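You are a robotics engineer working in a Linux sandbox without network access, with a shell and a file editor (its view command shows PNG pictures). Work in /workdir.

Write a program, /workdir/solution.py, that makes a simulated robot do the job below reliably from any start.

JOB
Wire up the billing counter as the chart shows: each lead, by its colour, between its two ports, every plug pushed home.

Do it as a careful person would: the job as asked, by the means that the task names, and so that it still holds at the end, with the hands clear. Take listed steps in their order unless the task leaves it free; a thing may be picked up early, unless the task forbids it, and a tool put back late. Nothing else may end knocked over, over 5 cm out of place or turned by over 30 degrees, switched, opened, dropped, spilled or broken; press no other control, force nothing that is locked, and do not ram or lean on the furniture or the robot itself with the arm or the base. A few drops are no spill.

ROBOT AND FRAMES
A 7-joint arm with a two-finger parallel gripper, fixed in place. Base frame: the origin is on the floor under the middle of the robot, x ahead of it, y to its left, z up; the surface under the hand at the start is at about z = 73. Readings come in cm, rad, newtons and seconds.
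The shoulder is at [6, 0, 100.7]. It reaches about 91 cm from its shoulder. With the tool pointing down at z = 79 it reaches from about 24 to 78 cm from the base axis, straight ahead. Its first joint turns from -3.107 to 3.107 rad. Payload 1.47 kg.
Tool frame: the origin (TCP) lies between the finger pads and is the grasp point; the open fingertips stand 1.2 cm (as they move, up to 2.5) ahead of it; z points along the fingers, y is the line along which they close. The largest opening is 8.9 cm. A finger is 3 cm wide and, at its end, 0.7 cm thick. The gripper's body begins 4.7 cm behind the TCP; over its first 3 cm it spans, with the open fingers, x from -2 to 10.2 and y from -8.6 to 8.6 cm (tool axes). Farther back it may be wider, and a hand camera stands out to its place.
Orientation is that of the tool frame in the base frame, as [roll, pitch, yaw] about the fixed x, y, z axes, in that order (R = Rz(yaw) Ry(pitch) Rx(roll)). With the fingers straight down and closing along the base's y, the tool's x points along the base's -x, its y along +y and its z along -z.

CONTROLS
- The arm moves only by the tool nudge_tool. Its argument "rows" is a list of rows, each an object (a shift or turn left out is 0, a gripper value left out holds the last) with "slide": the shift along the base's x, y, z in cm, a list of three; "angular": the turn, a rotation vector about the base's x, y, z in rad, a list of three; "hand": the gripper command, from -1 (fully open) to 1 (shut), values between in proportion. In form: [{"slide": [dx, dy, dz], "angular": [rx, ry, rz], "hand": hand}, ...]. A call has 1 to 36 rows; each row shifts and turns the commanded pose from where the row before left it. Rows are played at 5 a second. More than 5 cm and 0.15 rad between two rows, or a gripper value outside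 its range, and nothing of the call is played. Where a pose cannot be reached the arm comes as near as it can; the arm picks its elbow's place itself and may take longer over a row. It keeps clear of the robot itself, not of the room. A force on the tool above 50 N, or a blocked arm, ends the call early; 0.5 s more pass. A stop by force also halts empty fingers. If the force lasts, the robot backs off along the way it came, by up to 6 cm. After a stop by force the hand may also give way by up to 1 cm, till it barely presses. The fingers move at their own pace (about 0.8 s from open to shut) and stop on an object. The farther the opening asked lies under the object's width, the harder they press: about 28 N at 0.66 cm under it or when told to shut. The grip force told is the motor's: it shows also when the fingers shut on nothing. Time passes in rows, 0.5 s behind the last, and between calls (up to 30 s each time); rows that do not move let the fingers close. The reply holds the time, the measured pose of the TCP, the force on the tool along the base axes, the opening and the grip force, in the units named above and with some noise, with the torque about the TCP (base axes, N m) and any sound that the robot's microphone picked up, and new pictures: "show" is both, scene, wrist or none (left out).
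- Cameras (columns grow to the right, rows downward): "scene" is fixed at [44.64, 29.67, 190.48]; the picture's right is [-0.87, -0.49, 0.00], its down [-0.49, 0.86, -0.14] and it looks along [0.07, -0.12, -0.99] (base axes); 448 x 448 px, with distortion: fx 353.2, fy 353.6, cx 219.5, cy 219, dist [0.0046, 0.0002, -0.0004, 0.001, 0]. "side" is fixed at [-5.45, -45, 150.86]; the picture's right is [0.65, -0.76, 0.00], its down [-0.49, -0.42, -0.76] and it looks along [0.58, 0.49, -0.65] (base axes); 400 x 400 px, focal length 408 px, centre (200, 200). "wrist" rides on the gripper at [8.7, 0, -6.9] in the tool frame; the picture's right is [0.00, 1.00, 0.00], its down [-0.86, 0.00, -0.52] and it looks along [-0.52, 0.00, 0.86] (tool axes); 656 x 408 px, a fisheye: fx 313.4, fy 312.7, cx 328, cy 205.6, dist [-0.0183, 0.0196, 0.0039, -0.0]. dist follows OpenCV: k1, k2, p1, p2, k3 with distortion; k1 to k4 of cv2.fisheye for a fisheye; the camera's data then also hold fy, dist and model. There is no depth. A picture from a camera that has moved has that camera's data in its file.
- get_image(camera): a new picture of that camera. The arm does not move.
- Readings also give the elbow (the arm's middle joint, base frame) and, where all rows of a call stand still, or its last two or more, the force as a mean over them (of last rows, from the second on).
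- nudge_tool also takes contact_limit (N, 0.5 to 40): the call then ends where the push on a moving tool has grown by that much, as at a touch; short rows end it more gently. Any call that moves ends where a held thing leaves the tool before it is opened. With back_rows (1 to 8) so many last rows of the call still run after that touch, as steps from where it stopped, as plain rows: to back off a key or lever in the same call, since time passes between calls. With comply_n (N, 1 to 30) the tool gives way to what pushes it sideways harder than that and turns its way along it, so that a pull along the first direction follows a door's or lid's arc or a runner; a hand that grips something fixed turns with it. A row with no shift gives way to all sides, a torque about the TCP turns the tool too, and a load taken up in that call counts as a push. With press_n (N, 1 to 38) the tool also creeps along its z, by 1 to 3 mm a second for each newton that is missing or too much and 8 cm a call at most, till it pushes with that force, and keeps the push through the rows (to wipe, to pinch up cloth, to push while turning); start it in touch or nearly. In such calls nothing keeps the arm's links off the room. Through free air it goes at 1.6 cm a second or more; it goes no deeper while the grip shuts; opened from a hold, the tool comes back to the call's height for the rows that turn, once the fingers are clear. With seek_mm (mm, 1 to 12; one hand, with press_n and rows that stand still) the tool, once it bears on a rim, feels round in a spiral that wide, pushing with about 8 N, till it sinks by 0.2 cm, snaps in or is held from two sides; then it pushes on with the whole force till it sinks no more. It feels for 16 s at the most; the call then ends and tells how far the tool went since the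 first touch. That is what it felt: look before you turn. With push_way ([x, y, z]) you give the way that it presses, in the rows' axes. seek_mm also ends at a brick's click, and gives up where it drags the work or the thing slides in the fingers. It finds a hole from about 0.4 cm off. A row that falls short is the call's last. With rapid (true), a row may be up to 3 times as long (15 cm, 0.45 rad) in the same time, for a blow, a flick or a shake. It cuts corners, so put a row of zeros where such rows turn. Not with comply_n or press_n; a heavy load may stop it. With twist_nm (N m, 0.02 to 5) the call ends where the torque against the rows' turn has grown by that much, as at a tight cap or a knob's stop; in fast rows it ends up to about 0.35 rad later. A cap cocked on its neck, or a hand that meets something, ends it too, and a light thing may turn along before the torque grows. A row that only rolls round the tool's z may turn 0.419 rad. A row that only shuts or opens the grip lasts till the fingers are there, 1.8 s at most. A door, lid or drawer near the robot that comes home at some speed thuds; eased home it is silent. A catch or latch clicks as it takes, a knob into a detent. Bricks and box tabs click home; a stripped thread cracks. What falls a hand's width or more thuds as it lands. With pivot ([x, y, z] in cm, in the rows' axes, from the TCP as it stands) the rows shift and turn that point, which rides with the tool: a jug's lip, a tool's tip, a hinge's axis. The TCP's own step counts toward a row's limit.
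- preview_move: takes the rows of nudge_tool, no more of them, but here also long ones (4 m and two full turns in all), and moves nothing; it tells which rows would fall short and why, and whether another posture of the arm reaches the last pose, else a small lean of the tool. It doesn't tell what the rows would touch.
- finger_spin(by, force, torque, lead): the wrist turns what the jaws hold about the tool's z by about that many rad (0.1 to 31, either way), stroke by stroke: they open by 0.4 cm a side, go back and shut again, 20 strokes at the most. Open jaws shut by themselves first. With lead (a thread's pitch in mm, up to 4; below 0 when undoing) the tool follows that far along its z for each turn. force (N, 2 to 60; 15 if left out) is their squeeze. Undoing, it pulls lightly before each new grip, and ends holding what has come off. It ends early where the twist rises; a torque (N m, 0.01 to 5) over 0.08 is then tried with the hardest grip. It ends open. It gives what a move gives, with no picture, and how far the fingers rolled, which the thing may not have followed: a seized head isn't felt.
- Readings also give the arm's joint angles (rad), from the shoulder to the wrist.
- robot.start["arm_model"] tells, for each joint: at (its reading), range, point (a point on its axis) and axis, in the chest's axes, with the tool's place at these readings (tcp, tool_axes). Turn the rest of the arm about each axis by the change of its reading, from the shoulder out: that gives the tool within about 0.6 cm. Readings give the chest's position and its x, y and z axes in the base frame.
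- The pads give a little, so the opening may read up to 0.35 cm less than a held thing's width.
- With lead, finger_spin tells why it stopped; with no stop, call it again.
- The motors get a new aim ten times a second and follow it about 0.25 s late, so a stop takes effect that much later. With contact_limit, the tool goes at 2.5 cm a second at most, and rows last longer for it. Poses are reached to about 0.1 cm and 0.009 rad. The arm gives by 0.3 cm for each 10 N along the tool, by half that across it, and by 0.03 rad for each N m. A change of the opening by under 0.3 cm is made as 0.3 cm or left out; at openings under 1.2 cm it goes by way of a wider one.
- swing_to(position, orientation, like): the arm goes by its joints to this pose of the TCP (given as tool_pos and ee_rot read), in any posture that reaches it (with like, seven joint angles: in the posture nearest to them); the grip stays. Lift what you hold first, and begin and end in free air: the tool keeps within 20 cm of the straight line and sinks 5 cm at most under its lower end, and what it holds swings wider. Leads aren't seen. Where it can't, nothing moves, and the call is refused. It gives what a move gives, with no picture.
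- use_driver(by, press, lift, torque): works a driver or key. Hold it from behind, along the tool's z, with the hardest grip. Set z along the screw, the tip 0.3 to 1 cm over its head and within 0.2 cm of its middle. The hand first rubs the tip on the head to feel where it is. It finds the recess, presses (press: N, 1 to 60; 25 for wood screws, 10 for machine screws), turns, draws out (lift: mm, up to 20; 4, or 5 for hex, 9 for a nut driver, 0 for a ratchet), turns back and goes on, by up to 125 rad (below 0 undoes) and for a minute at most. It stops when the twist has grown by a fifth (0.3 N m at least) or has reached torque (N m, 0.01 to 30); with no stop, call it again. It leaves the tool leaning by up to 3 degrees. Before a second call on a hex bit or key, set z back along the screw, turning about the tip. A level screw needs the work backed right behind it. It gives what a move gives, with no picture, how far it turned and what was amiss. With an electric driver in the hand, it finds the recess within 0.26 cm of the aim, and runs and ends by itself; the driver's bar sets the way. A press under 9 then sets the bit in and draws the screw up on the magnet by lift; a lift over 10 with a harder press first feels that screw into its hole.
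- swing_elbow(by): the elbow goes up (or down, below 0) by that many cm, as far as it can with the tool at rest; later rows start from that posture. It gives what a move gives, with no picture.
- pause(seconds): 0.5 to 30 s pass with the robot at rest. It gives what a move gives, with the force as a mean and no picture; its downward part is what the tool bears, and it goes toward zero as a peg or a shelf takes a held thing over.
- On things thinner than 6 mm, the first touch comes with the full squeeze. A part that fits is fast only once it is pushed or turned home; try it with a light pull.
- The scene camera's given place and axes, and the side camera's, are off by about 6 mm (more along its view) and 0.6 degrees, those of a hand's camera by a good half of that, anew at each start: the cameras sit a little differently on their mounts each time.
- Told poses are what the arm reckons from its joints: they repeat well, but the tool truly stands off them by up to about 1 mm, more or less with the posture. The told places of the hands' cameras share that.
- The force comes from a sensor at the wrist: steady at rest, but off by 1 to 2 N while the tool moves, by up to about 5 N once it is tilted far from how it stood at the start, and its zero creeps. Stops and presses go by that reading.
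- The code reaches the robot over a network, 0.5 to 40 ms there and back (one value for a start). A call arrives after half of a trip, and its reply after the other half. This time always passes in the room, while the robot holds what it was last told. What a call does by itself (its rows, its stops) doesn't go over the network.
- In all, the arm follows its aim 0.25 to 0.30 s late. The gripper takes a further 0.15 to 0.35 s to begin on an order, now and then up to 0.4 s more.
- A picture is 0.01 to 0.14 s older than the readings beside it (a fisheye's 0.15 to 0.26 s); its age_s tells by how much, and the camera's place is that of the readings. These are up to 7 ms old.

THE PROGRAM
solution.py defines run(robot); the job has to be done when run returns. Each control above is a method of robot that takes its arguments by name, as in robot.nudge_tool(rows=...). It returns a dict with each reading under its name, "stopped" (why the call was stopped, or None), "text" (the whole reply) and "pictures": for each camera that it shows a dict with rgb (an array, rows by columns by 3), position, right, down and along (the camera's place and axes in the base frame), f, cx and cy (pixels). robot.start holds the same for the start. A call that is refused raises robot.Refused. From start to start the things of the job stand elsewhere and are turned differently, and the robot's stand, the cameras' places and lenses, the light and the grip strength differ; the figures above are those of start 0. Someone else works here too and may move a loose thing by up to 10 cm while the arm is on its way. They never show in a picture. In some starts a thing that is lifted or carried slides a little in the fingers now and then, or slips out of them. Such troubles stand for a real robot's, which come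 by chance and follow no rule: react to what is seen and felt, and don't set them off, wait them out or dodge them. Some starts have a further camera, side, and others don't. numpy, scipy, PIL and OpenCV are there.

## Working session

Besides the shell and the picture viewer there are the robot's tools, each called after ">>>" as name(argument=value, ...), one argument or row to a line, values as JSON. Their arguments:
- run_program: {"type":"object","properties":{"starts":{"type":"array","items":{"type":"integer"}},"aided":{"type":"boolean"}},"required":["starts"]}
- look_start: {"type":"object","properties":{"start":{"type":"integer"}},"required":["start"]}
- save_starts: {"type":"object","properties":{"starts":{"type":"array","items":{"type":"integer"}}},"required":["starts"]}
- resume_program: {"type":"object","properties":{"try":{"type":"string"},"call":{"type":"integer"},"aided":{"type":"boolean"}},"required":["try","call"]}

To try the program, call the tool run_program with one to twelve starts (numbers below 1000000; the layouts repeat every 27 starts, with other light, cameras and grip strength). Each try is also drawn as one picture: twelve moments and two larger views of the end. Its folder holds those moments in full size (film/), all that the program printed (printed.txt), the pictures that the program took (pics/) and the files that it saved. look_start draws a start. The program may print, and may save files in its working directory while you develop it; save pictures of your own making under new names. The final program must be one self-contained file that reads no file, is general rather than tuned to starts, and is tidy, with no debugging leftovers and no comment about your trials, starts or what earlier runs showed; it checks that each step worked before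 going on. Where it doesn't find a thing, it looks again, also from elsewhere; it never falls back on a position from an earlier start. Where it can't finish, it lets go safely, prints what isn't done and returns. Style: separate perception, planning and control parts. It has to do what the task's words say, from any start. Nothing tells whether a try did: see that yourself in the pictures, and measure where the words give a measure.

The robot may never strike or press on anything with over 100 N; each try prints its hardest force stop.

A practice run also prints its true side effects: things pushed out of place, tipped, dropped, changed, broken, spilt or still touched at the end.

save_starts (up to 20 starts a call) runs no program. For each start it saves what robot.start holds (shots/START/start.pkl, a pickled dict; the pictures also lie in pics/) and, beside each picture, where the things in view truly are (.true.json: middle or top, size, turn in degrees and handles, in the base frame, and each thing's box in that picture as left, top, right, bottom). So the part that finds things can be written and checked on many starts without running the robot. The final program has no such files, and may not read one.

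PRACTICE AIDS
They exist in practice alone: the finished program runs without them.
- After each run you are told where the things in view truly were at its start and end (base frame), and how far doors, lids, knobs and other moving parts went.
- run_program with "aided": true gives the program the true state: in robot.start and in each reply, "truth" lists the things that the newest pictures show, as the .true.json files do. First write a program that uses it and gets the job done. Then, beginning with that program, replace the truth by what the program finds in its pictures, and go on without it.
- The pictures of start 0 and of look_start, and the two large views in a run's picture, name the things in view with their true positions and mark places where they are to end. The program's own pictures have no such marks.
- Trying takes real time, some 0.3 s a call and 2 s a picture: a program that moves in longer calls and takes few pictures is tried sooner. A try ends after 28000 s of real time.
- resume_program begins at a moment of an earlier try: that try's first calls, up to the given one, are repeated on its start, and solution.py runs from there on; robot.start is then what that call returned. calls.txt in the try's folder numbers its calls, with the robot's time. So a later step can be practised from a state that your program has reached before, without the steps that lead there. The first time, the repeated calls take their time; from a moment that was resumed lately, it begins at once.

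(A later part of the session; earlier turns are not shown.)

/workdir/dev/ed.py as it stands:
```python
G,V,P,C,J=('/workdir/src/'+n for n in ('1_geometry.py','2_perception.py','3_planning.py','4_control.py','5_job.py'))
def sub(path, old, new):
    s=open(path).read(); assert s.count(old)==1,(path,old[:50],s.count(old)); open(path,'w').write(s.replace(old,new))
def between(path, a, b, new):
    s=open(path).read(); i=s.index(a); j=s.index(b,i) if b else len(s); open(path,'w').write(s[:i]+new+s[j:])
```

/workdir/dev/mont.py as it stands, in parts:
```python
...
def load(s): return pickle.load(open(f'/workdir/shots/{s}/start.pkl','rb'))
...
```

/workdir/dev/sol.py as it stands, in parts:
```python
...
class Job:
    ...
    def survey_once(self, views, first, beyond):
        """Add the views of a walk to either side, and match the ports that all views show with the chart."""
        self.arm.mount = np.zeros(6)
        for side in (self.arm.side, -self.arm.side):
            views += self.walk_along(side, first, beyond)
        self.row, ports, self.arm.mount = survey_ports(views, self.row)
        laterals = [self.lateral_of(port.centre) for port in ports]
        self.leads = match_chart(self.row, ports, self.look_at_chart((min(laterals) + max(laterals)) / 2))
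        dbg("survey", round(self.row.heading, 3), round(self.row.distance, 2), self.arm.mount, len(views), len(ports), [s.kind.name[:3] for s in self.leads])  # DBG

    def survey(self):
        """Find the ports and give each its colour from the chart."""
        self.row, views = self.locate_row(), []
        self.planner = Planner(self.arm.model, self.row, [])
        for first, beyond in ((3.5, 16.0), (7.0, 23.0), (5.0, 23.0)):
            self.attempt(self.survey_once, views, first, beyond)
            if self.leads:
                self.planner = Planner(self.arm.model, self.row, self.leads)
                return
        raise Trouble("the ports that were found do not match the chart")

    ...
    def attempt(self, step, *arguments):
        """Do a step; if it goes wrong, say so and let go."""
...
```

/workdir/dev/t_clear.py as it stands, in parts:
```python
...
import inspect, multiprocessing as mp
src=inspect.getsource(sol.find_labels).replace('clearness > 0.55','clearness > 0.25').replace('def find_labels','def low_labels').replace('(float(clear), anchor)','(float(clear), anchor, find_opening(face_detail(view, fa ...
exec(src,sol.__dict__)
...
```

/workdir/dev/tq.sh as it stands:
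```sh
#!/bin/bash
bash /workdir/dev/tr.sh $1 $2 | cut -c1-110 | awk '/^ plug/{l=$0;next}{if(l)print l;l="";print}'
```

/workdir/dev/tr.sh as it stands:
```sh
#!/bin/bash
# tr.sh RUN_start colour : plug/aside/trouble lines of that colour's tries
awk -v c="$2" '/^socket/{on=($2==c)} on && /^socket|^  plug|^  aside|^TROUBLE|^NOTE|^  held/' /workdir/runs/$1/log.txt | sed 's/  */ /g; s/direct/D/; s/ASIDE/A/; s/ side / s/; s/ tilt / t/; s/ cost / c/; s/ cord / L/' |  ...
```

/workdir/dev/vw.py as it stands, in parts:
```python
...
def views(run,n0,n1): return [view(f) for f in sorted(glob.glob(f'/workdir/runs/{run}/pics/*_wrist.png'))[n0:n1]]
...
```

```bash
cd /workdir/dev; python3 - <<'E'
from ed import *
sub(V,"clearness > 0.55","clearness > 0.45")
sub(J,'''        """Add the views of a walk to either side, and match the ports that all views show with the chart."""
        self.arm.mount = np.zeros(6)
''','''        """Add the views of a walk to either side to the latest ones, and match the ports they show with the chart."""
        self.arm.mount = np.zeros(6)
        del views[:-16]
''')
sub(J,'''        for first, beyond in ((3.5, 16.0), (7.0, 23.0), (5.0, 23.0)):
            self.attempt(self.survey_once, views, first, beyond)
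''','''        for number, first in enumerate((3.5, 7.0, 5.0, 1.5, 6.0, 2.5)):
            self.attempt(self.survey_once, views, first, 23.0 if number else 16.0)
''')
E
cd ..; bash dev/tq.sh 042_start78 blue | grep -v '^socket\|held' | cut -c1-95 | head -34; grep -n 'aside\|  plug' runs/042_start78/log.txt | sed -n '1,2p' >/dev/null; python3 - <<'E'
import glob,json
fs=sorted(glob.glob('/workdir/runs/042_start78/pics/*_wrist.json'),key=lambda f:int(f.split('/')[-1].split('_')[0]))
print([(int(f.split('/')[-1].split('_')[0]),round(json.load(open(f))['position'][1])) for f in fs if json.load(open(f))['position'][2]>101 and json.load(open(f))['position'][1]>5])
E
```

```text
 plug [-7.39 15.8 ] 1.04 0.9 L36 -> 35 A c29.1 at 0.0 w2.2 o3.1 s-1 t0.50 k 52
 aside to [-8. 18.55] 1.12 c25.7 turn -0.27
TROUBLE the fingers came down on something
 plug [-6.78 16.03] 1.05 0.95 L36 -> 35 A c37.5 at -0.8 w2.2 o3.1 s-1 t0.43 k 57
 aside to [-7. 18.55] 1.11 c23.9 turn -0.29
 plug [-7.16 17.53] 1.1 0.92 L36 -> 35 A c10.9 at -0.4 w2.2 o3.8 s-1 t0.43 k 62
 aside to [-11. 16.55] 1.25 c27.7 turn -0.2
 plug [-10.67 16.73] 1.34 0.92 L36 -> 35 A c11.8 at -0.6 w2.2 o3.8 s-1 t0.25 k 91
 aside to [-13. 25.55] 1.48 c43.3 turn -0.21
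 plug [-13.91 23.15] 1.65 0.93 L20 -> 35 A c14.4 at 0.9 w2.2 o3.8 s-1 t0.25 k 96
 aside to [-11. 27.55] 1.53 c39.0 turn -0.47
 plug [-12.88 23.23] 1.54 0.93 L20 -> 35 A c16.9 at 1.8 w2.2 o3.8 s-1 t0.25 k 101
 aside to [-10. 27.55] 1.44 c39.9 turn -0.45
 plug [-12.75 23.63] 1.55 0.92 L20 -> 35 A c23.4 at 0.9 w2.2 o3.8 s-1 t0.25 k 106
 aside to [-10. 27.55] 1.45 c36.7 turn -0.45
 plug [-12.87 23.52] 1.57 0.91 L21 -> 35 A c26.4 at 0.0 w2.2 o3.1 s-1 t0.25 k 111
 aside to [-11. 27.55] 1.5 c34.3 turn -0.42
 plug [-12.55 23.6 ] 1.52 0.91 L36 -> 35 A c29.4 at -5.5 w0.4 o1.6 s-1 t0.00 k 116
 aside to [-15. 15.55] 1.27 c53.4 turn -0.25
 plug [-18.43 20.6 ] 2.11 0.91 L19 -> 35 A c20.9 at -0.6 w2.2 o3.8 s-1 t0.25 k 121
 aside to [-17. 24.55] 1.98 c31.3 turn -0.48
 plug [-16.08 21.99] 1.81 0.92 L20 -> 35 A c22.7 at 0.0 w2.2 o3.8 s-1 t0.25 k 126
 aside to [-11. 27.55] 1.58 c32.9 turn -0.58
 plug [-6.39 10.49] 0.44 0.92 L36 -> 4 D c4.9 at -0.6 w2.2 o3.8 s-1 t0.25 DETOUR1.2 k 131
 plug [-14.97 23. ] 1.86 0.91 L21 -> 35 A c6.2 at 0.0 w2.2 o3.8 s-1 t0.25 k 135
 aside to [-11. 27.55] 1.36 c31.7 turn -0.85
 plug [-11.64 25.62] 1.62 0.91 L36 -> 35 A c6.0 at 0.0 w2.2 o3.8 s-1 t0.25 k 137
 aside to [-8. 28.55] 1.24 c29.5 turn -0.74
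 plug [-10.76 25.93] 1.54 0.9 L23 -> 35 A c8.4 at 0.9 w2.2 o3.8 s-1 t0.25 k 139
 aside to [-9. 18.55] 1.19 c31.5 turn -0.7
 plug [-8.71 18.76] 1.43 0.91 L22 -> 35 D c7.8 at -0.6 w2.2 o3.8 s-1 t0.25 ROUND k 141
[(0, 11), (43, 15), (45, 14), (68, 14), (234, 22), (254, 22), (256, 33), (281, 37), (308, 16), (319, 17), (341, 11), (487, 14), (508, 17), (531, 14), (551, 17), (572, 20), (596, 14), (616, 17), (638, 19), (659, 13), (688, 23), (712, 26), (734, 23), (759, 26)]
```

```bash
cd /workdir; ls; ls src dev; cat dev/build.sh; wc -l src/*.py solution.py
```

```text
dev
pics
runs
shots
solution.py
src
start0
tmp
dev:
__pycache__
ba0.py
back.py
base.py
build.sh
chk.py
col.py
dbg.py
drag.py
ed.py
final_036.py
final_037.py
final_043.py
fing.py
front.py
kc.py
kv.py
lg.sh
mont.py
orange.py
plugview.py
rs.sh
seq.py
sheet.py
sm.py
sol.py
src_020
src_022
src_030
src_034
src_035
src_036
src_042
st.py
surv.py
t1.py
t2.py
t3.py
t4.py
t5.py
t_chart.py
t_clear.py
t_first.py
t_flip.py
t_gr.py
t_held.py
t_held2.py
t_kind.py
t_lab.py
t_miss.py
t_ord.py
t_pass.py
t_plug.py
t_reach.py
t_row.py
t_stage.py
t_surv0.py
t_sw.py
tail_r.py
tail_round.py
tail_s.py
tail_survey.py
tail_x.py
top.py
tq.sh
tr.sh
truth.py
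vw.py

src:
1_geometry.py
2_perception.py
3_planning.py
4_control.py
5_job.py
#!/bin/bash
# build.sh [final | tails...]
cd /workdir; cat src/[1-9]*.py dev/dbg.py > dev/sol.py
if [ "$1" = final ]; then cat src/[1-9]*.py | grep -v '# DBG$' > solution.py; python3 dev/chk.py solution.py; exit; fi
cp dev/sol.py solution.py
for f in "$@"; do cat $f >> solution.py; done
python3 dev/chk.py solution.py
   234 src/1_geometry.py
   575 src/2_perception.py
   650 src/3_planning.py
   156 src/4_control.py
   536 src/5_job.py
  2126 solution.py
  4277 total
```

```bash
cd /workdir; bash dev/build.sh final; awk 'length>120' solution.py; grep -n -i 'dbg\|keep(' solution.py; diff dev/final_043.py solution.py; sed -n 1,420p solution.py
```

```text
392c392
<     found = peaks & whole & (clearness > 0.55)
---
>     found = peaks & whole & (clearness > 0.45)
1726c1726
<         """Add the views of a walk to either side, and match the ports that all views show with the chart."""
---
>         """Add the views of a walk to either side to the latest ones, and match the ports they show with the chart."""
1727a1728
>         del views[:-16]
1738,1739c1739,1740
<         for first, beyond in ((3.5, 16.0), (7.0, 23.0), (5.0, 23.0)):
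<             self.attempt(self.survey_once, views, first, beyond)
---
>         for number, first in enumerate((3.5, 7.0, 5.0, 1.5, 6.0, 2.5)):
>             self.attempt(self.survey_once, views, first, 23.0 if number else 16.0)
"""Wire up the billing counter as its chart shows.

Lengths are in cm, angles in rad and forces in N.  The file has five parts:
geometry, perception, planning, control and the job itself.
"""
import itertools
import math
from dataclasses import dataclass, field, replace
from functools import partial

import cv2
import numpy as np
from scipy import ndimage
from scipy.optimize import least_squares
from scipy.spatial.transform import Rotation

# =============================================================================
# Geometry: frames, cameras and the shapes of the hand and the plugs
# =============================================================================

UP = np.array([0.0, 0.0, 1.0])
NOMINAL_TABLE_Z = 73.0
FULL_GAP = 8.9
FINGER_HALF_WIDTH = 1.5
BODY_LENGTH = 3.0
BOOT_LENGTH = 1.0
CORD_RADIUS = 0.2
CORD_LENGTH = 45.0


class Trouble(Exception):
    """A step did not work; the message says which."""


@dataclass(frozen=True)
class Kind:
    """A type of connector: its plug's body and nose, and its port's opening."""
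    name: str
    width: float
    height: float
    nose: float
    opening: tuple
    round: bool = False


KINDS = (
    Kind("video", 2.2, 1.3, 0.9, (1.50, 0.55)),
    Kind("USB", 1.8, 1.2, 0.9, (1.30, 0.55)),
    Kind("modular", 1.7, 1.5, 1.3, (1.27, 0.87)),
    Kind("DC", 1.4, 1.4, 1.0, (0.65, 0.65), round=True),
)


def wrap(angle):
    return (angle + math.pi) % (2 * math.pi) - math.pi


def turn(rotation_vector):
    return cv2.Rodrigues(np.asarray(rotation_vector, float))[0]


def ahead(heading):
    return np.array([math.cos(heading), math.sin(heading), 0.0])


def leftward(heading):
    return ahead(heading + math.pi / 2)


def heading_of(vector):
    return math.atan2(vector[1], vector[0])


def level_axes(heading, pitch=0.0, roll=0.0):
    """Axes (forward, left, up) of a thing; a positive pitch lifts its front."""
    return turn(UP * heading) @ turn([0, -pitch, 0]) @ turn([roll, 0, 0])


@dataclass(frozen=True, eq=False)
class Pose:
    """A position with axes (as columns)."""
    position: np.ndarray
    axes: np.ndarray

    def place(self, points):
        return np.asarray(points, float) @ self.axes.T + self.position

    def local(self, points):
        return (np.asarray(points, float) - self.position) @ self.axes

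    def then(self, other):
        return Pose(self.place(other.position), self.axes @ other.axes)

    def inverse(self):
        return Pose(self.local([0, 0, 0]), self.axes.T)

    def shifted(self, by):
        return Pose(self.position + by, self.axes)

    def gap_to(self, other):
        """The shift and the turn, about the base's axes, that lead to another pose."""
        return other.position - self.position, Rotation.from_matrix(other.axes @ self.axes.T).as_rotvec()


def along(start, poses, step, step_turn=0.13):
    """Evenly spaced poses on straight lines from start through the given ones."""
    path = []
    for pose in poses:
        shift, rotation = start.gap_to(pose)
        count = max(1, math.ceil(np.linalg.norm(shift) / step), math.ceil(np.linalg.norm(rotation) / step_turn))
        path += [Pose(start.position + shift * part, turn(rotation * part) @ start.axes)
                 for part in np.arange(1, count + 1) / count]
        start = pose
    return path


def tool_axes(heading, tilt, roll=0.0):
    """The tool's axes with the fingers down, tilted forward, the camera behind."""
    return level_axes(heading, 0.0, roll) @ turn([0, -tilt, 0]) @ np.diag([-1.0, 1.0, -1.0])


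def fingertip_depth(gap):
    """How far the fingertips stand ahead of the TCP; the fingers ride on links."""
    return math.sqrt(5.5 ** 2 - (gap / 2 - 0.9) ** 2) - 2.99


def finger_boxes(gap):
    """Boxes (low corner, high corner) in the tool frame that hold both fingers."""
    tip, half = fingertip_depth(gap), gap / 2
    boxes = []
    for width, near, far, top, foot in ((1.5, 0.0, 0.6, 1.8, 0.0), (1.5, 0.0, 1.25, 4.0, 1.8),
                                        (1.8, 0.3, 1.9, 5.4, 4.1), (1.5, 0.3, 3.4, 7.5, 5.4)):
        boxes.append(([-width, half + near, tip - top], [width, half + far, tip - foot]))
        boxes.append(([-width, -half - far, tip - top], [width, -half - near, tip - foot]))
    return np.array(boxes)


def box_points(low, high, spacing):
    """A grid of points that fills a box, its faces included."""
    axes = [np.linspace(a, b, int((b - a) / spacing) + 2) for a, b in zip(low, high)]
    return np.stack(np.meshgrid(*axes), -1).reshape(-1, 3)


def hand_points(gap):
    """Points in the tool frame that outline the fingers, the gripper's body, its camera and the wrist."""
    boxes = [*finger_boxes(gap), ([-2.0, -6.4, -7.7], [2.0, 6.4, -4.7]), ([2.0, -2.5, -8.5], [10.2, 2.5, -4.7])]
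    rings = [radius * ahead(angle) - UP * back for angle in np.arange(16) * math.pi / 8
             for radius, back in ((3.75, 7.7), (3.75, 11.0), (4.5, 14.0), (4.5, 20.0))]
    return np.vstack([box_points(low, high, 1.0) for low, high in boxes] + rings)


@dataclass(frozen=True)
class Row:
    """The plane of the devices' fronts.  Its coordinates are (into it, left, height)."""
    heading: float
    distance: float
    table_z: float = NOMINAL_TABLE_Z

    @property
    def axes(self):
        return level_axes(self.heading)

    def to_base(self, point):
        return (np.asarray(point, float) + [self.distance, 0, self.table_z]) @ self.axes.T

    def to_row(self, point):
        return np.asarray(point, float) @ self.axes - [self.distance, 0, self.table_z]

    def tool_pose(self, point, tilt=0.0, heading=0.0, roll=0.0):
        return Pose(self.to_base(point), tool_axes(self.heading + heading, tilt, roll))


@dataclass(frozen=True)
class View:
    """A picture with its camera and, for the hand's camera, the state of the hand."""
    rgb: np.ndarray
    position: np.ndarray
    axes: np.ndarray
    focal: np.ndarray
    centre: np.ndarray
    distortion: np.ndarray
    fisheye: bool
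    tool: Pose = None
    gap: float = None

    @classmethod
    def of(cls, picture, tool=None, gap=None):
        axes = np.column_stack([picture["right"], picture["down"], picture["along"]])
        return cls(picture["rgb"], np.array(picture["position"], float),
                   Rotation.from_matrix(axes).as_matrix(),
                   np.array([picture["f"], picture.get("fy", picture["f"])]),
                   np.array([picture["cx"], picture["cy"]]),
                   np.array(picture.get("dist", np.zeros(5)), float),
                   picture.get("model") == "fisheye", tool, gap)

    def mounted(self, error):
        """The view with its camera shifted and turned by error, in its own axes."""
        return replace(self, position=self.position + self.axes @ error[:3],
                       axes=self.axes @ turn(error[3:]))

    def _stretch(self, square):
        k = self.distortion
        if self.fisheye:
            return 1 + square * (k[0] + square * (k[1] + square * (k[2] + square * k[3])))
        return 1 + square * (k[0] + square * k[1])

    def project(self, points):
        local = (np.asarray(points, float) - self.position) @ self.axes
        side = np.hypot(local[..., 0], local[..., 1]) + 1e-9
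        angle = np.minimum(np.arctan2(side, local[..., 2]), 1.5)
        radius = angle if self.fisheye else np.tan(angle)
        scale = radius * self._stretch(radius ** 2) / side
        return local[..., :2] * scale[..., None] * self.focal + self.centre

    def rays(self, pixels):
        flat = (np.asarray(pixels, float) - self.centre) / self.focal
        seen = np.linalg.norm(flat, axis=-1) + 1e-9
        radius = seen
        for _ in range(6):
            radius = seen / self._stretch(radius ** 2)
        angle = radius if self.fisheye else np.arctan(radius)
        across = flat * (np.sin(angle) / seen)[..., None]
        return np.concatenate([across, np.cos(angle)[..., None]], -1) @ self.axes.T

    def sample(self, image, points):
        """The values of a picture-sized image where a 2-D array of points is seen."""
        pixels = self.project(points).astype(np.float32)
        return cv2.remap(image, pixels[..., 0], pixels[..., 1], cv2.INTER_LINEAR)


def plane_grid(origin, right, down, size, step):
    """Points of a plane, as rows by columns, from its top left corner."""
    columns, rows = (np.arange(round(length / step) + 1) * step for length in size)
    return origin + rows[:, None, None] * down + columns[None, :, None] * right


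# =============================================================================
# Perception: colours, the row of devices, its ports, the chart and the plugs
# =============================================================================

HUES = {"red": 359, "orange": 25, "yellow": 48, "green": 143, "blue": 222, "purple": 263}


def grey(view):
    return view.rgb.astype(np.float32).mean(2)


def blur(image, sigma):
    return cv2.GaussianBlur(image, (0, 0), sigma)


def open_pixels(view, margin=4):
    """1 where the picture shows the room, 0 on the fingers and outside the lens."""
    height, width = view.rgb.shape[:2]
    mask = np.zeros((height, width), np.uint8)
    mask[1:-1, 1:-1] = 1
    if view.fisheye:
        columns, rows = np.meshgrid(np.arange(width), np.arange(height))
        mask[np.hypot(columns - view.centre[0], rows - view.centre[1]) > 1.04 * view.focal[0]] = 0
    if view.tool:
        for low, high in finger_boxes(view.gap):
            pixels = view.project(view.tool.place(box_points(low, high, 1.0)))
            cv2.fillConvexPoly(mask, cv2.convexHull(np.round(pixels).astype(np.int32)), 0)
    return cv2.erode(mask, np.ones((2 * margin + 1,) * 2, np.uint8)).astype(np.float32)


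def balanced(view):
    """The picture divided by its white, which is taken from its grey parts."""
    image = view.rgb.astype(np.float32)
    pixels = blur(image, 1.5)[::4, ::4].reshape(-1, 3)
    top = pixels.max(1)
    plain = pixels[(top - pixels.min(1) < 0.25 * top) & (top > 30) & (top < 245)]
    bright = plain[plain.sum(1) >= np.median(plain.sum(1))]
    return image / np.median(bright, axis=0)


class Colours:
    """Which lead colour each pixel of a view shows, and how strongly."""

    def __init__(self, view):
        self.view = view
        self.image = balanced(view)
        hue, saturation, value = cv2.split(cv2.cvtColor(blur(self.image, 1.0), cv2.COLOR_RGB2HSV))
        apart = np.abs((hue[..., None] - np.float32(list(HUES.values())) + 180) % 360 - 180)
        vivid = (saturation > 0.28) & (saturation * value > 0.08) & (apart.min(2) < 24)
        self.index = np.where(vivid, apart.argmin(2), -1)
        self.chroma = np.ptp(blur(self.image, 0.6), axis=2)
        self.open = open_pixels(view)

    def mask(self, colour):
        return np.float32(self.index == list(HUES).index(colour))

    def others(self, colour):
        return np.float32(self.index >= 0) - self.mask(colour)

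    def cover(self, colour):
        """How much of each pixel the colour covers, from 0 to 1."""
        chroma = self.chroma * cv2.dilate(self.mask(colour), np.ones((3, 3))) * (1 - self.others(colour))
        full = np.maximum(blur(cv2.dilate(blur(chroma, 0.7), np.ones((5, 5))), 0.7), 0.1)
        return np.clip(2 * chroma / full - 0.5, 0, 1)


# --- the row of devices ------------------------------------------------------

def find_row(views, shoulder):
    """The line where the light counter meets the dark devices, and the middle of it."""
    step, reach = 0.5, 100.0
    corner = np.array([shoulder[0] - reach, shoulder[1] - reach, NOMINAL_TABLE_Z])
    grid = plane_grid(corner, ahead(0), leftward(0), (2 * reach, 2 * reach), step)
    edges = []
    for view in views:
        light = view.sample(blur(balanced(view).max(2), 0.7), grid)
        known = cv2.erode(view.sample(open_pixels(view), grid), np.ones((5, 5))) > 0.99
        level = blur(np.log(light + 0.05), 1.0)
        down, right = np.gradient(level)
        rows, columns = np.nonzero(known & (np.hypot(down, right) > 0.06))
        fall = -np.column_stack([right[rows, columns], down[rows, columns]])
        fall /= np.linalg.norm(fall, axis=1, keepdims=True)

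        def beside(distance):
            where = [rows + fall[:, 1] * distance / step, columns + fall[:, 0] * distance / step]
            return ndimage.map_coordinates(light, where, order=1)

        counter = np.min([beside(-d) for d in (1.5, 3.0)], axis=0)
        device = np.max([beside(d) for d in (1.5, 2.5, 3.5)], axis=0)
        keep = (counter > 0.55) & (device < 0.62 * counter)
        edges.append(np.column_stack([grid[rows, columns, :2], fall])[keep])
    edges = np.vstack(edges)
    best = None
    for heading in np.radians(np.arange(-120, 120, 1.0)):
        forward = ahead(heading)[:2]
        points = edges[edges[:, 2:] @ forward > 0.95, :2]
        depth = (points - shoulder[:2]) @ forward
        votes = np.convolve(np.histogram(depth, np.arange(38, 78, 0.5))[0], np.ones(4), "same")
        if best is None or votes.max() > best[0]:
            best = votes.max(), heading, points[np.abs(depth - 38 - 0.5 * votes.argmax()) < 1.5]
    votes, heading, points = best
    if votes < 100:
        return None
    middle = np.median(points @ leftward(heading)[:2])
    return Row(heading, float(np.median(points @ ahead(heading)[:2]))), float(middle)


# --- labels and ports ----------------------------------------------------------

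FACE_STEP = 0.04
LABEL_RISE = 2.1
PATCH_HALF = (2.0, 2.0)


@dataclass(frozen=True, eq=False)
class Port:
    """A port's centre, the look of it and its label, and how well each kind's outline fits it."""
    centre: np.ndarray
    patch: np.ndarray
    outlines: np.ndarray

    @property
    def anchor(self):
        return self.centre + UP * LABEL_RISE / 2


def face_grid(row, middle, half):
    """Points of an upright window on the devices' fronts, as seen from before them."""
    left = leftward(row.heading)
    return plane_grid(middle + half[0] * left + half[1] * UP, -left, -UP, 2 * np.array(half), FACE_STEP)


def face_detail(view, grid, margin=3):
    """The fine detail that a view shows in a window, and where the window is visible."""
    image, seen = view.sample(grey(view), grid), view.sample(open_pixels(view, margin), grid) > 0.99
    weight = seen.astype(np.float32)
    fine, coarse = (blur(image * weight, sigma) / (blur(weight, sigma) + 1e-6) for sigma in (1.2, 7.0))
    return (fine - coarse) / (coarse + 10) * weight, weight


def face_window(width, height):
    return round(width / FACE_STEP), round(height / FACE_STEP)


def find_labels(view, row):
    """Places near the camera where a word stands over a port: (clearness, point midway between them)."""
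    grid = face_grid(row, row.to_base([0, row.to_row(view.position)[1], 9.5]), (18.0, 6.5))
    detail, seen = face_detail(view, grid)
    down, right = np.gradient(cv2.blur(detail, face_window(0.04, 0.28)))
    strokes = np.minimum(*(cv2.blur(np.maximum(sign * right, 0), face_window(0.84, 0.76)) for sign in (1, -1)))
    word = cv2.blur(cv2.erode(strokes, np.ones(face_window(0.76, 0.04)[::-1])), face_window(1.48, 0.2))
    busy = cv2.blur(np.abs(right) + np.abs(down), face_window(2.2, 0.28))
    clearness = word / (np.roll(busy, -round(1.15 / FACE_STEP), 0) + 0.002)
    peaks = word >= cv2.dilate(word, np.ones(face_window(4.5, 5.0)[::-1]))
    whole = cv2.erode(seen, np.ones(face_window(2.0, 2.2)[::-1]), borderValue=0) > 0
    found = peaks & whole & (clearness > 0.45)
    return [(float(clear), anchor) for clear, anchor in zip(clearness[found], grid[found] - UP * LABEL_RISE / 2)
            if find_opening(face_detail(view, face_grid(row, anchor, PATCH_HALF))[0])[1].max() > 0.016]


def locate_patch(view, row, anchor, patch, reach):
    """Where on the face a view shows a patch that is expected at anchor, and how well it fits."""
    detail, seen = face_detail(view, face_grid(row, anchor, np.add(PATCH_HALF, reach)))

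    def sums(image, template):
        return cv2.matchTemplate(image, template, cv2.TM_CCORR)

    energy = sums(seen, patch ** 2)
    match = sums(detail, patch) / np.sqrt(np.maximum(energy * sums(detail ** 2, np.ones_like(patch)), 1e-6))
    match[energy < 0.25 * np.sum(patch ** 2)] = 0
    down, right = np.unravel_index(match.argmax(), match.shape)
    if not (0 < down < match.shape[0] - 1 and 0 < right < match.shape[1] - 1):
        return anchor, 0.0
    shift = (peak_at(match[down], right), peak_at(match[:, right], down))
    right_by, down_by = np.array(shift) * FACE_STEP - reach
    return anchor - right_by * leftward(row.heading) - down_by * UP, float(match.max())


def peak_at(values, index):
    """The place of a maximum between its neighbours."""
    before, top, after = values[index - 1:index + 2]
    return index + 0.5 * (before - after) / min(before - 2 * top + after, -1e-9)
```

```bash
cd /workdir; sed -n 1,330p src/3_planning.py
```

```text
# =============================================================================
# Planning: postures, viewpoints, grasps and the order of the work
# =============================================================================

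TRAVEL_HEIGHT = 16.0
TAUT_SPAN = 37.0


class Kinematics:
    """The arm's model, used to choose between its postures before it moves."""

    def __init__(self, start):
        model = start["arm_model"]
        chest = Pose(np.array(start["chest position"]), np.array(start["chest axes"]).T)
        self.zero, self.limits = np.array(model["at"]), np.array(model["range"])
        self.points = chest.place(model["point"])
        self.directions = np.array(model["axis"]) @ chest.axes.T
        self.tool = chest.then(Pose(np.array(model["tcp"]), np.array(model["tool_axes"]).T))
        self.shoulder = self.points[1]

    def forward(self, joints):
        """The tool's pose, and how each joint shifts it (in units of 30 cm) and turns it."""
        link, points, directions = Pose(np.zeros(3), np.eye(3)), [], []
        for point, direction, angle in zip(self.points, self.directions, joints - self.zero):
            points.append(link.place(point))
            directions.append(link.axes @ direction)
            rotation = turn(direction * angle)
            link = link.then(Pose(point - rotation @ point, rotation))
        tool = link.then(self.tool)
        return tool, np.hstack([np.cross(directions, tool.position - points) / 30, directions]).T

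    def solve(self, pose, joints):
        """Joint angles near the given ones that reach a pose, or None."""
        low, high = self.limits[:, 0] + 0.03, self.limits[:, 1] - 0.03
        low[3] = 0.7
        for _ in range(25):
            tool, jacobian = self.forward(joints)
            shift, rotation = tool.gap_to(pose)
            error = np.concatenate([shift / 30, rotation])
            if np.linalg.norm(error) < 3e-3:
                return joints
            free = np.ones(7, bool)
            for _ in range(2):
                usable = jacobian * free
                step = usable.T @ np.linalg.solve(usable @ usable.T + 1e-4 * np.eye(6), error)
                free &= ~(((joints <= low) & (step < 0)) | ((joints >= high) & (step > 0)))
            joints = np.clip(joints + step * min(1.0, 0.4 / np.abs(step).max()), low, high)
        return None

    def bearing(self, pose):
        return heading_of(pose.position - self.shoulder)

    def twist(self, pose):
        """How far the hand is turned to the right of the arm's bearing.

        With no twist the last joint is just beyond either end of its range, so the arm has two
        postures: side 1 for twists above zero, and side -1 for those below.
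        """
        return wrap(self.bearing(pose) - heading_of(pose.axes[:, 1]) + math.pi / 2)

    def wind(self, pose, side):
        """How far the last joint is from its end stop in a side's posture; below zero the elbow has to help."""
        return (side * self.twist(pose) + 1.5) % (2 * math.pi) - 1.5

    def can_wind(self, pose, side):
        """Whether the last joint gets to a pose with the help of the elbow, which the robot's body may hem in."""
        radius = np.linalg.norm((pose.position - self.shoulder)[:2])
        elbow = np.interp(radius, (52, 70), (0.58, 0.33)) if side * self.bearing(pose) > -0.5 else 0.22
        return -elbow < self.wind(pose, side) < 3.5

    def flips(self, pose, side):
        """Whether the elbow has to help while the upper arm leans back, which takes the first joint to its stop."""
        radius = np.linalg.norm((pose.position - self.shoulder)[:2])
        return radius < 48 and self.wind(pose, side) < 0.12 and side * self.bearing(pose) > -0.1

    def posture(self, pose, side):
        """The plain, elbow-up joint angles for a pose, or None if it is out of reach."""
        last = side * max(self.wind(pose, side) - math.pi, -3.0)
        return self.solve(pose, np.array([self.bearing(pose), 0.3, 0.0, 1.9, 0.0, 0.8, last]))

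    def side_for(self, pose):
        return 1 if self.twist(pose) > 0 else -1

    def reaches(self, pose):
        return self.posture(pose, self.side_for(pose)) is not None

    def upright_way(self, joints):
        """Postures with the upper arm upright, by which an elbow that has swung far round gets back."""
        upright = np.array([joints[0], 0.0, joints[2], 1.8, 0.0, 1.35, joints[6]])
        return [upright, upright + joints[2] * np.array([1, 0, -1, 0, 0, 0, 0])]

    def for_side(self, pose, side):
        """The pose, turned just enough to suit a side."""
        lack = max(0.0, 0.15 - self.wind(pose, side))
        return Pose(pose.position, turn(-side * lack * UP) @ pose.axes)


def hub_pose(row, shoulder, lateral):
    """A pose high above the counter where the hand can turn freely."""
    into, left, _ = row.to_row(shoulder)
    return row.tool_pose([max(-22.0, min(into + 34, -16.0)), np.clip(lateral, left - 45, left + 45), 24.0])


def survey_pose(row, lateral, number, side):
    """Viewpoints along the row; they differ in turn, which reveals how the camera is mounted."""
    height, tilt, heading, roll = ((15.5, 0.3, -0.12, 0.0), (17.5, 0.15, -0.4, 0.0),
                                   (10.0, 0.22, -0.1, 0.25), (15.5, 0.35, 0.25, -0.15))[number % 4]
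    return row.tool_pose([-7.5, lateral, height], tilt, side * heading, side * roll)


def chart_pose(row, lateral):
    return row.tool_pose([-17.0, lateral, 45.0], 0.65)


def inspection_pose(row, lateral):
    return row.tool_pose([-5.5, lateral, TRAVEL_HEIGHT + 1.5], 0.4)


# --- leads and their order -------------------------------------------------------

@dataclass(eq=False)
class Socket:
    """A port that the chart gives a colour, with the plug as it is to sit in it.

    held is the pose in the tool frame of the plug that was last brought to it, and seen_out how far
    out that plug seemed to stand just after it had snapped in.
    """
    port: Port
    home: Plug
    lateral: float
    height: float
    seated: bool = False
    checked: bool = False
    held: Pose = None
    seen_out: float = 0.0

    def plug_pose(self, out):
        """The pose of a plug that is lined up with the port and stands some way out of it."""
        return self.home.pose.shifted(-out * self.home.pose.axes[:, 0])


@dataclass(eq=False)
class Lead:
    """A lead with its two sockets, the left one first, and its loose plugs as they were last seen.

    loop holds points of the counter where its cord will lie once it is plugged in, and clearings counts the
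    tries to take other plugs from there.  Since one of its plugs last went home, tries and grasps tell what
    was tried, and rolled where a plug was found on its side.
    """
    colour: str
    kind: Kind
    sockets: list
    loop: np.ndarray
    loose: list = field(default_factory=list)
    clearings: int = 0
    tries: int = 0
    grasps: list = field(default_factory=list)
    rolled: list = field(default_factory=list)

    @property
    def empty(self):
        return [socket for socket in self.sockets if not socket.seated]

    @property
    def anchors(self):
        """Where the cord leaves the plugs that are seated."""
        return [socket.plug_pose(BODY_LENGTH / 2 + BOOT_LENGTH).position for socket in self.sockets if socket.seated]

    def would_cover(self, plug):
        """Whether the lead, once it is plugged in, will keep the fingers from a plug."""
        homes = [socket.home.pose.position for socket in self.empty]
        return room_beside(plug.pose, self.loop) < 2.0 or room_beside(plug.pose, homes) < 4.5

    def would_snare(self, other, plug):
        """Whether a plug of another lead, if its partner goes first, will be dragged against the loop of this one."""
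        far = max((socket.home.pose for socket in other.empty), key=lambda home: abs(home.local(plug.pose.position)[1]))
        into, left, _ = far.local(plug.pose.position)
        place = np.array([into, np.clip(left, -TAUT_SPAN, TAUT_SPAN), 0])
        dragged = far.then(Pose(place, level_axes(1.2 * np.sign(left))))
        return not other.anchors and abs(left) > TAUT_SPAN - 6 and room_beside(dragged, self.loop, back=-4.0) < 3.0

    def resting_heading(self, plug, point):
        """How a plug will point if it is put down at a point: away from the middle of its springy cord."""
        def from_middle(place):
            middle = plug.pose.place([-CORD_LENGTH / 2, 0, 0])[:2]
            for end in (self.anchors + [place]) * 5:
                middle = end[:2] + CORD_LENGTH / 2 * ahead(heading_of(middle - end[:2]))[:2]
            return heading_of(place[:2] - middle)

        kink = wrap(plug.heading - from_middle(plug.pose.position))
        return from_middle(point) + np.clip(0.7 * kink, -0.5, 0.5)

    def stretch(self, start, end):
        """By how much fingers that may be in the loop of the finished lead would overstretch it on a way."""
        before, after = (sum(np.linalg.norm(point - anchor) for anchor in self.anchors) for point in (start, end))
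        return max(0.0, after - max(before, CORD_LENGTH - 6)) if not self.empty and before < CORD_LENGTH + 3 else 0.0

    def remember(self, plugs):
        """Note newly seen plugs, and keep old ones only for those that were not seen."""
        def apart(old):
            return min((np.linalg.norm(old.pose.position - new.pose.position) for new in plugs), default=0.0)

        self.loose = (plugs + sorted(self.loose, key=apart, reverse=True))[:len(self.empty)]

    def others(self, plug):
        """The loose plugs without the one that lies there."""
        return sorted(self.loose, key=lambda each: np.linalg.norm(each.pose.position - plug.pose.position))[1:]

    def times_rolled(self, plug):
        return sum(plug not in self.others(old) for old in self.rolled)

    def note_home(self, plug):
        """Note that the plug that lay there has gone into its socket."""
        self.loose, self.tries, self.grasps, self.rolled = self.others(plug), 0, [], []


@dataclass(frozen=True, eq=False)
class Move:
    """A loose plug with the socket that it is meant for, and any other lead whose loop it has to leave first."""
    lead: Lead
    plug: Plug
    socket: Socket
    yields_to: Lead = None


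def loop_between(sockets, row):
    """Points of the counter on the arch that a cord makes between two sockets."""
    left, right = (socket.lateral for socket in sockets)
    part = (1 - np.cos(np.linspace(0, math.pi, 160))) / 2
    depth = math.sqrt(max((CORD_LENGTH / 2 - 2) ** 2 - (left - right) ** 2 / 4, 1.0))
    bulge = np.sin(math.pi * part).clip(0) ** np.interp(left - right, (8.0, 18.5, 31.0), (0.15, 0.68, 1.15))
    return row.to_base(np.column_stack([-4 - depth * bulge, left + (right - left) * part, 0 * part]))


def room_beside(pose, points, front=1.0, back=-2.0):
    """How far points of the counter are from a stretch of a pose's x axis: by default, a plug's place to grip."""
    ends = pose.place([[front, 0, 0], [back, 0, 0]])[:, :2]
    return segment_distance(np.reshape(points, (-1, 3))[:, :2], *ends)[0].min(initial=100.0)


def match_chart(row, ports, chart):
    """The leads that the chart asks for, or an empty list if the ports don't match it."""
    ports = sorted(ports, key=lambda port: -row.to_row(port.centre)[1])
    tiers = {tuple(port for port in ports if abs(port.centre[2] - other.centre[2]) < 0.7) for other in ports}
    tiers = sorted(sorted(tiers, key=len)[-2:], key=lambda tier: -tier[0].centre[2])
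    if [len(tier) for tier in tiers] != [len(tier) for tier in chart]:
        return []
    colours = {port: colour for pair in zip(tiers, chart) for port, colour in zip(*pair)}
    leads = []
    for colour in dict.fromkeys(colours.values()):
        ends = [port for port in ports if colours.get(port) == colour]
        kind = KINDS[np.prod([port.outlines for port in ends], 0).argmax()]
        homes = [Plug(colour, kind, Pose(port.centre - BODY_LENGTH / 2 * row.axes[:, 0], row.axes)) for port in ends]
        sockets = [Socket(port, home, *row.to_row(port.centre)[1:]) for port, home in zip(ends, homes)]
        leads.append(Lead(colour, kind, sockets, loop_between(sockets, row)))
    return leads


def foreign_plugs(lead, leads):
    return [(other, plug) for other in leads if other is not lead and other.empty for plug in other.loose]


def plugs_in_the_way(lead, leads):
    """The loose plugs of other leads on which the loop of a lead would come down, each with its lead."""
    return [(other, plug) for other, plug in foreign_plugs(lead, leads) if lead.would_cover(plug)]


def covering_risk(lead, leads):
    """Roughly how many loose plugs of other leads the loop of a lead will lie on, fence in or snare."""
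    fence = np.float32(lead.loop[:, :2])
    return sum(max(lead.would_cover(plug), np.clip(2.5 - room_beside(plug.pose, lead.loop), 0, 1))
               + 0.4 * (cv2.pointPolygonTest(fence, plug.pose.place([-2, 0, 0])[:2].tolist(), False) > 0)
               + 2.0 * lead.would_snare(other, plug) for other, plug in foreign_plugs(lead, leads))


def overhangs(lead, leads):
    """How many empty sockets of other leads will have a plug of this one right above the hand that fills them."""
    return sum(abs(upper.lateral - lower.lateral) < 7.5 and upper.height > lower.height + 3
               for upper in lead.sockets for other in leads if other is not lead for lower in other.empty)


def next_lead(leads):
    """The lead to work on: one that is half done, else the one that will hinder least; hard ones wait their turn."""
    return min((lead for lead in leads if lead.empty), default=None, key=lambda lead: (
        lead.tries * len(lead.empty) // 6, len(lead.empty), covering_risk(lead, leads) + overhangs(lead, leads)))


def draping_cost(move, lateral, row):
    """The cost of taking a plug to a place along the row, if that drapes its cord over the lead's other plug."""
    here = row.to_row(move.plug.pose.position)[1]
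    others = [row.to_row(each.pose.position)[1] for each in move.lead.others(move.plug)]
    return sum(np.clip(12 - 2 * np.sign(here - other) * (lateral - other), 0, 20) for other in others)


def pairing_cost(move, row):
    """The cost of taking a plug to a socket first, if that crosses the lead or the plug has been on its side.

    The socket that is farther from the arm had better come first, as the other one suits both of its postures.
    """
    here, to_left = row.to_row(move.plug.pose.position)[1], move.socket is move.lead.sockets[0]
    crossed = any((here > row.to_row(each.pose.position)[1]) != to_left for each in move.lead.others(move.plug))
    nearer = any(abs(each.lateral) > abs(move.socket.lateral) + 5 for each in move.lead.empty)
    return (16 * crossed + 2.5 * nearer + draping_cost(move, move.socket.lateral, row)
            + 8 * move.lead.times_rolled(move.plug))


# --- grasps and carrying -------------------------------------------------------------

TILTS = (0.25, 0.34, 0.43, 0.52)
CORRIDOR = -8.0
STANDOFF = 2.7
HOVER = 6.0
TIPPING_ROLL = 1.05


@dataclass(frozen=True, eq=False)
class Entry:
    """A level spot where the fingers come down, and how wide they are open then."""
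    spot: Pose
    opening: float

    def crowding(self, clutter, margin):
        """How much of the clutter, in square cm as seen from above, lies between the fingers or within a margin."""
        reach = FINGER_HALF_WIDTH + 0.15
        return area_within(clutter, self.spot, -reach, reach, self.opening / 2 + margin)


@dataclass(frozen=True, eq=False)
```

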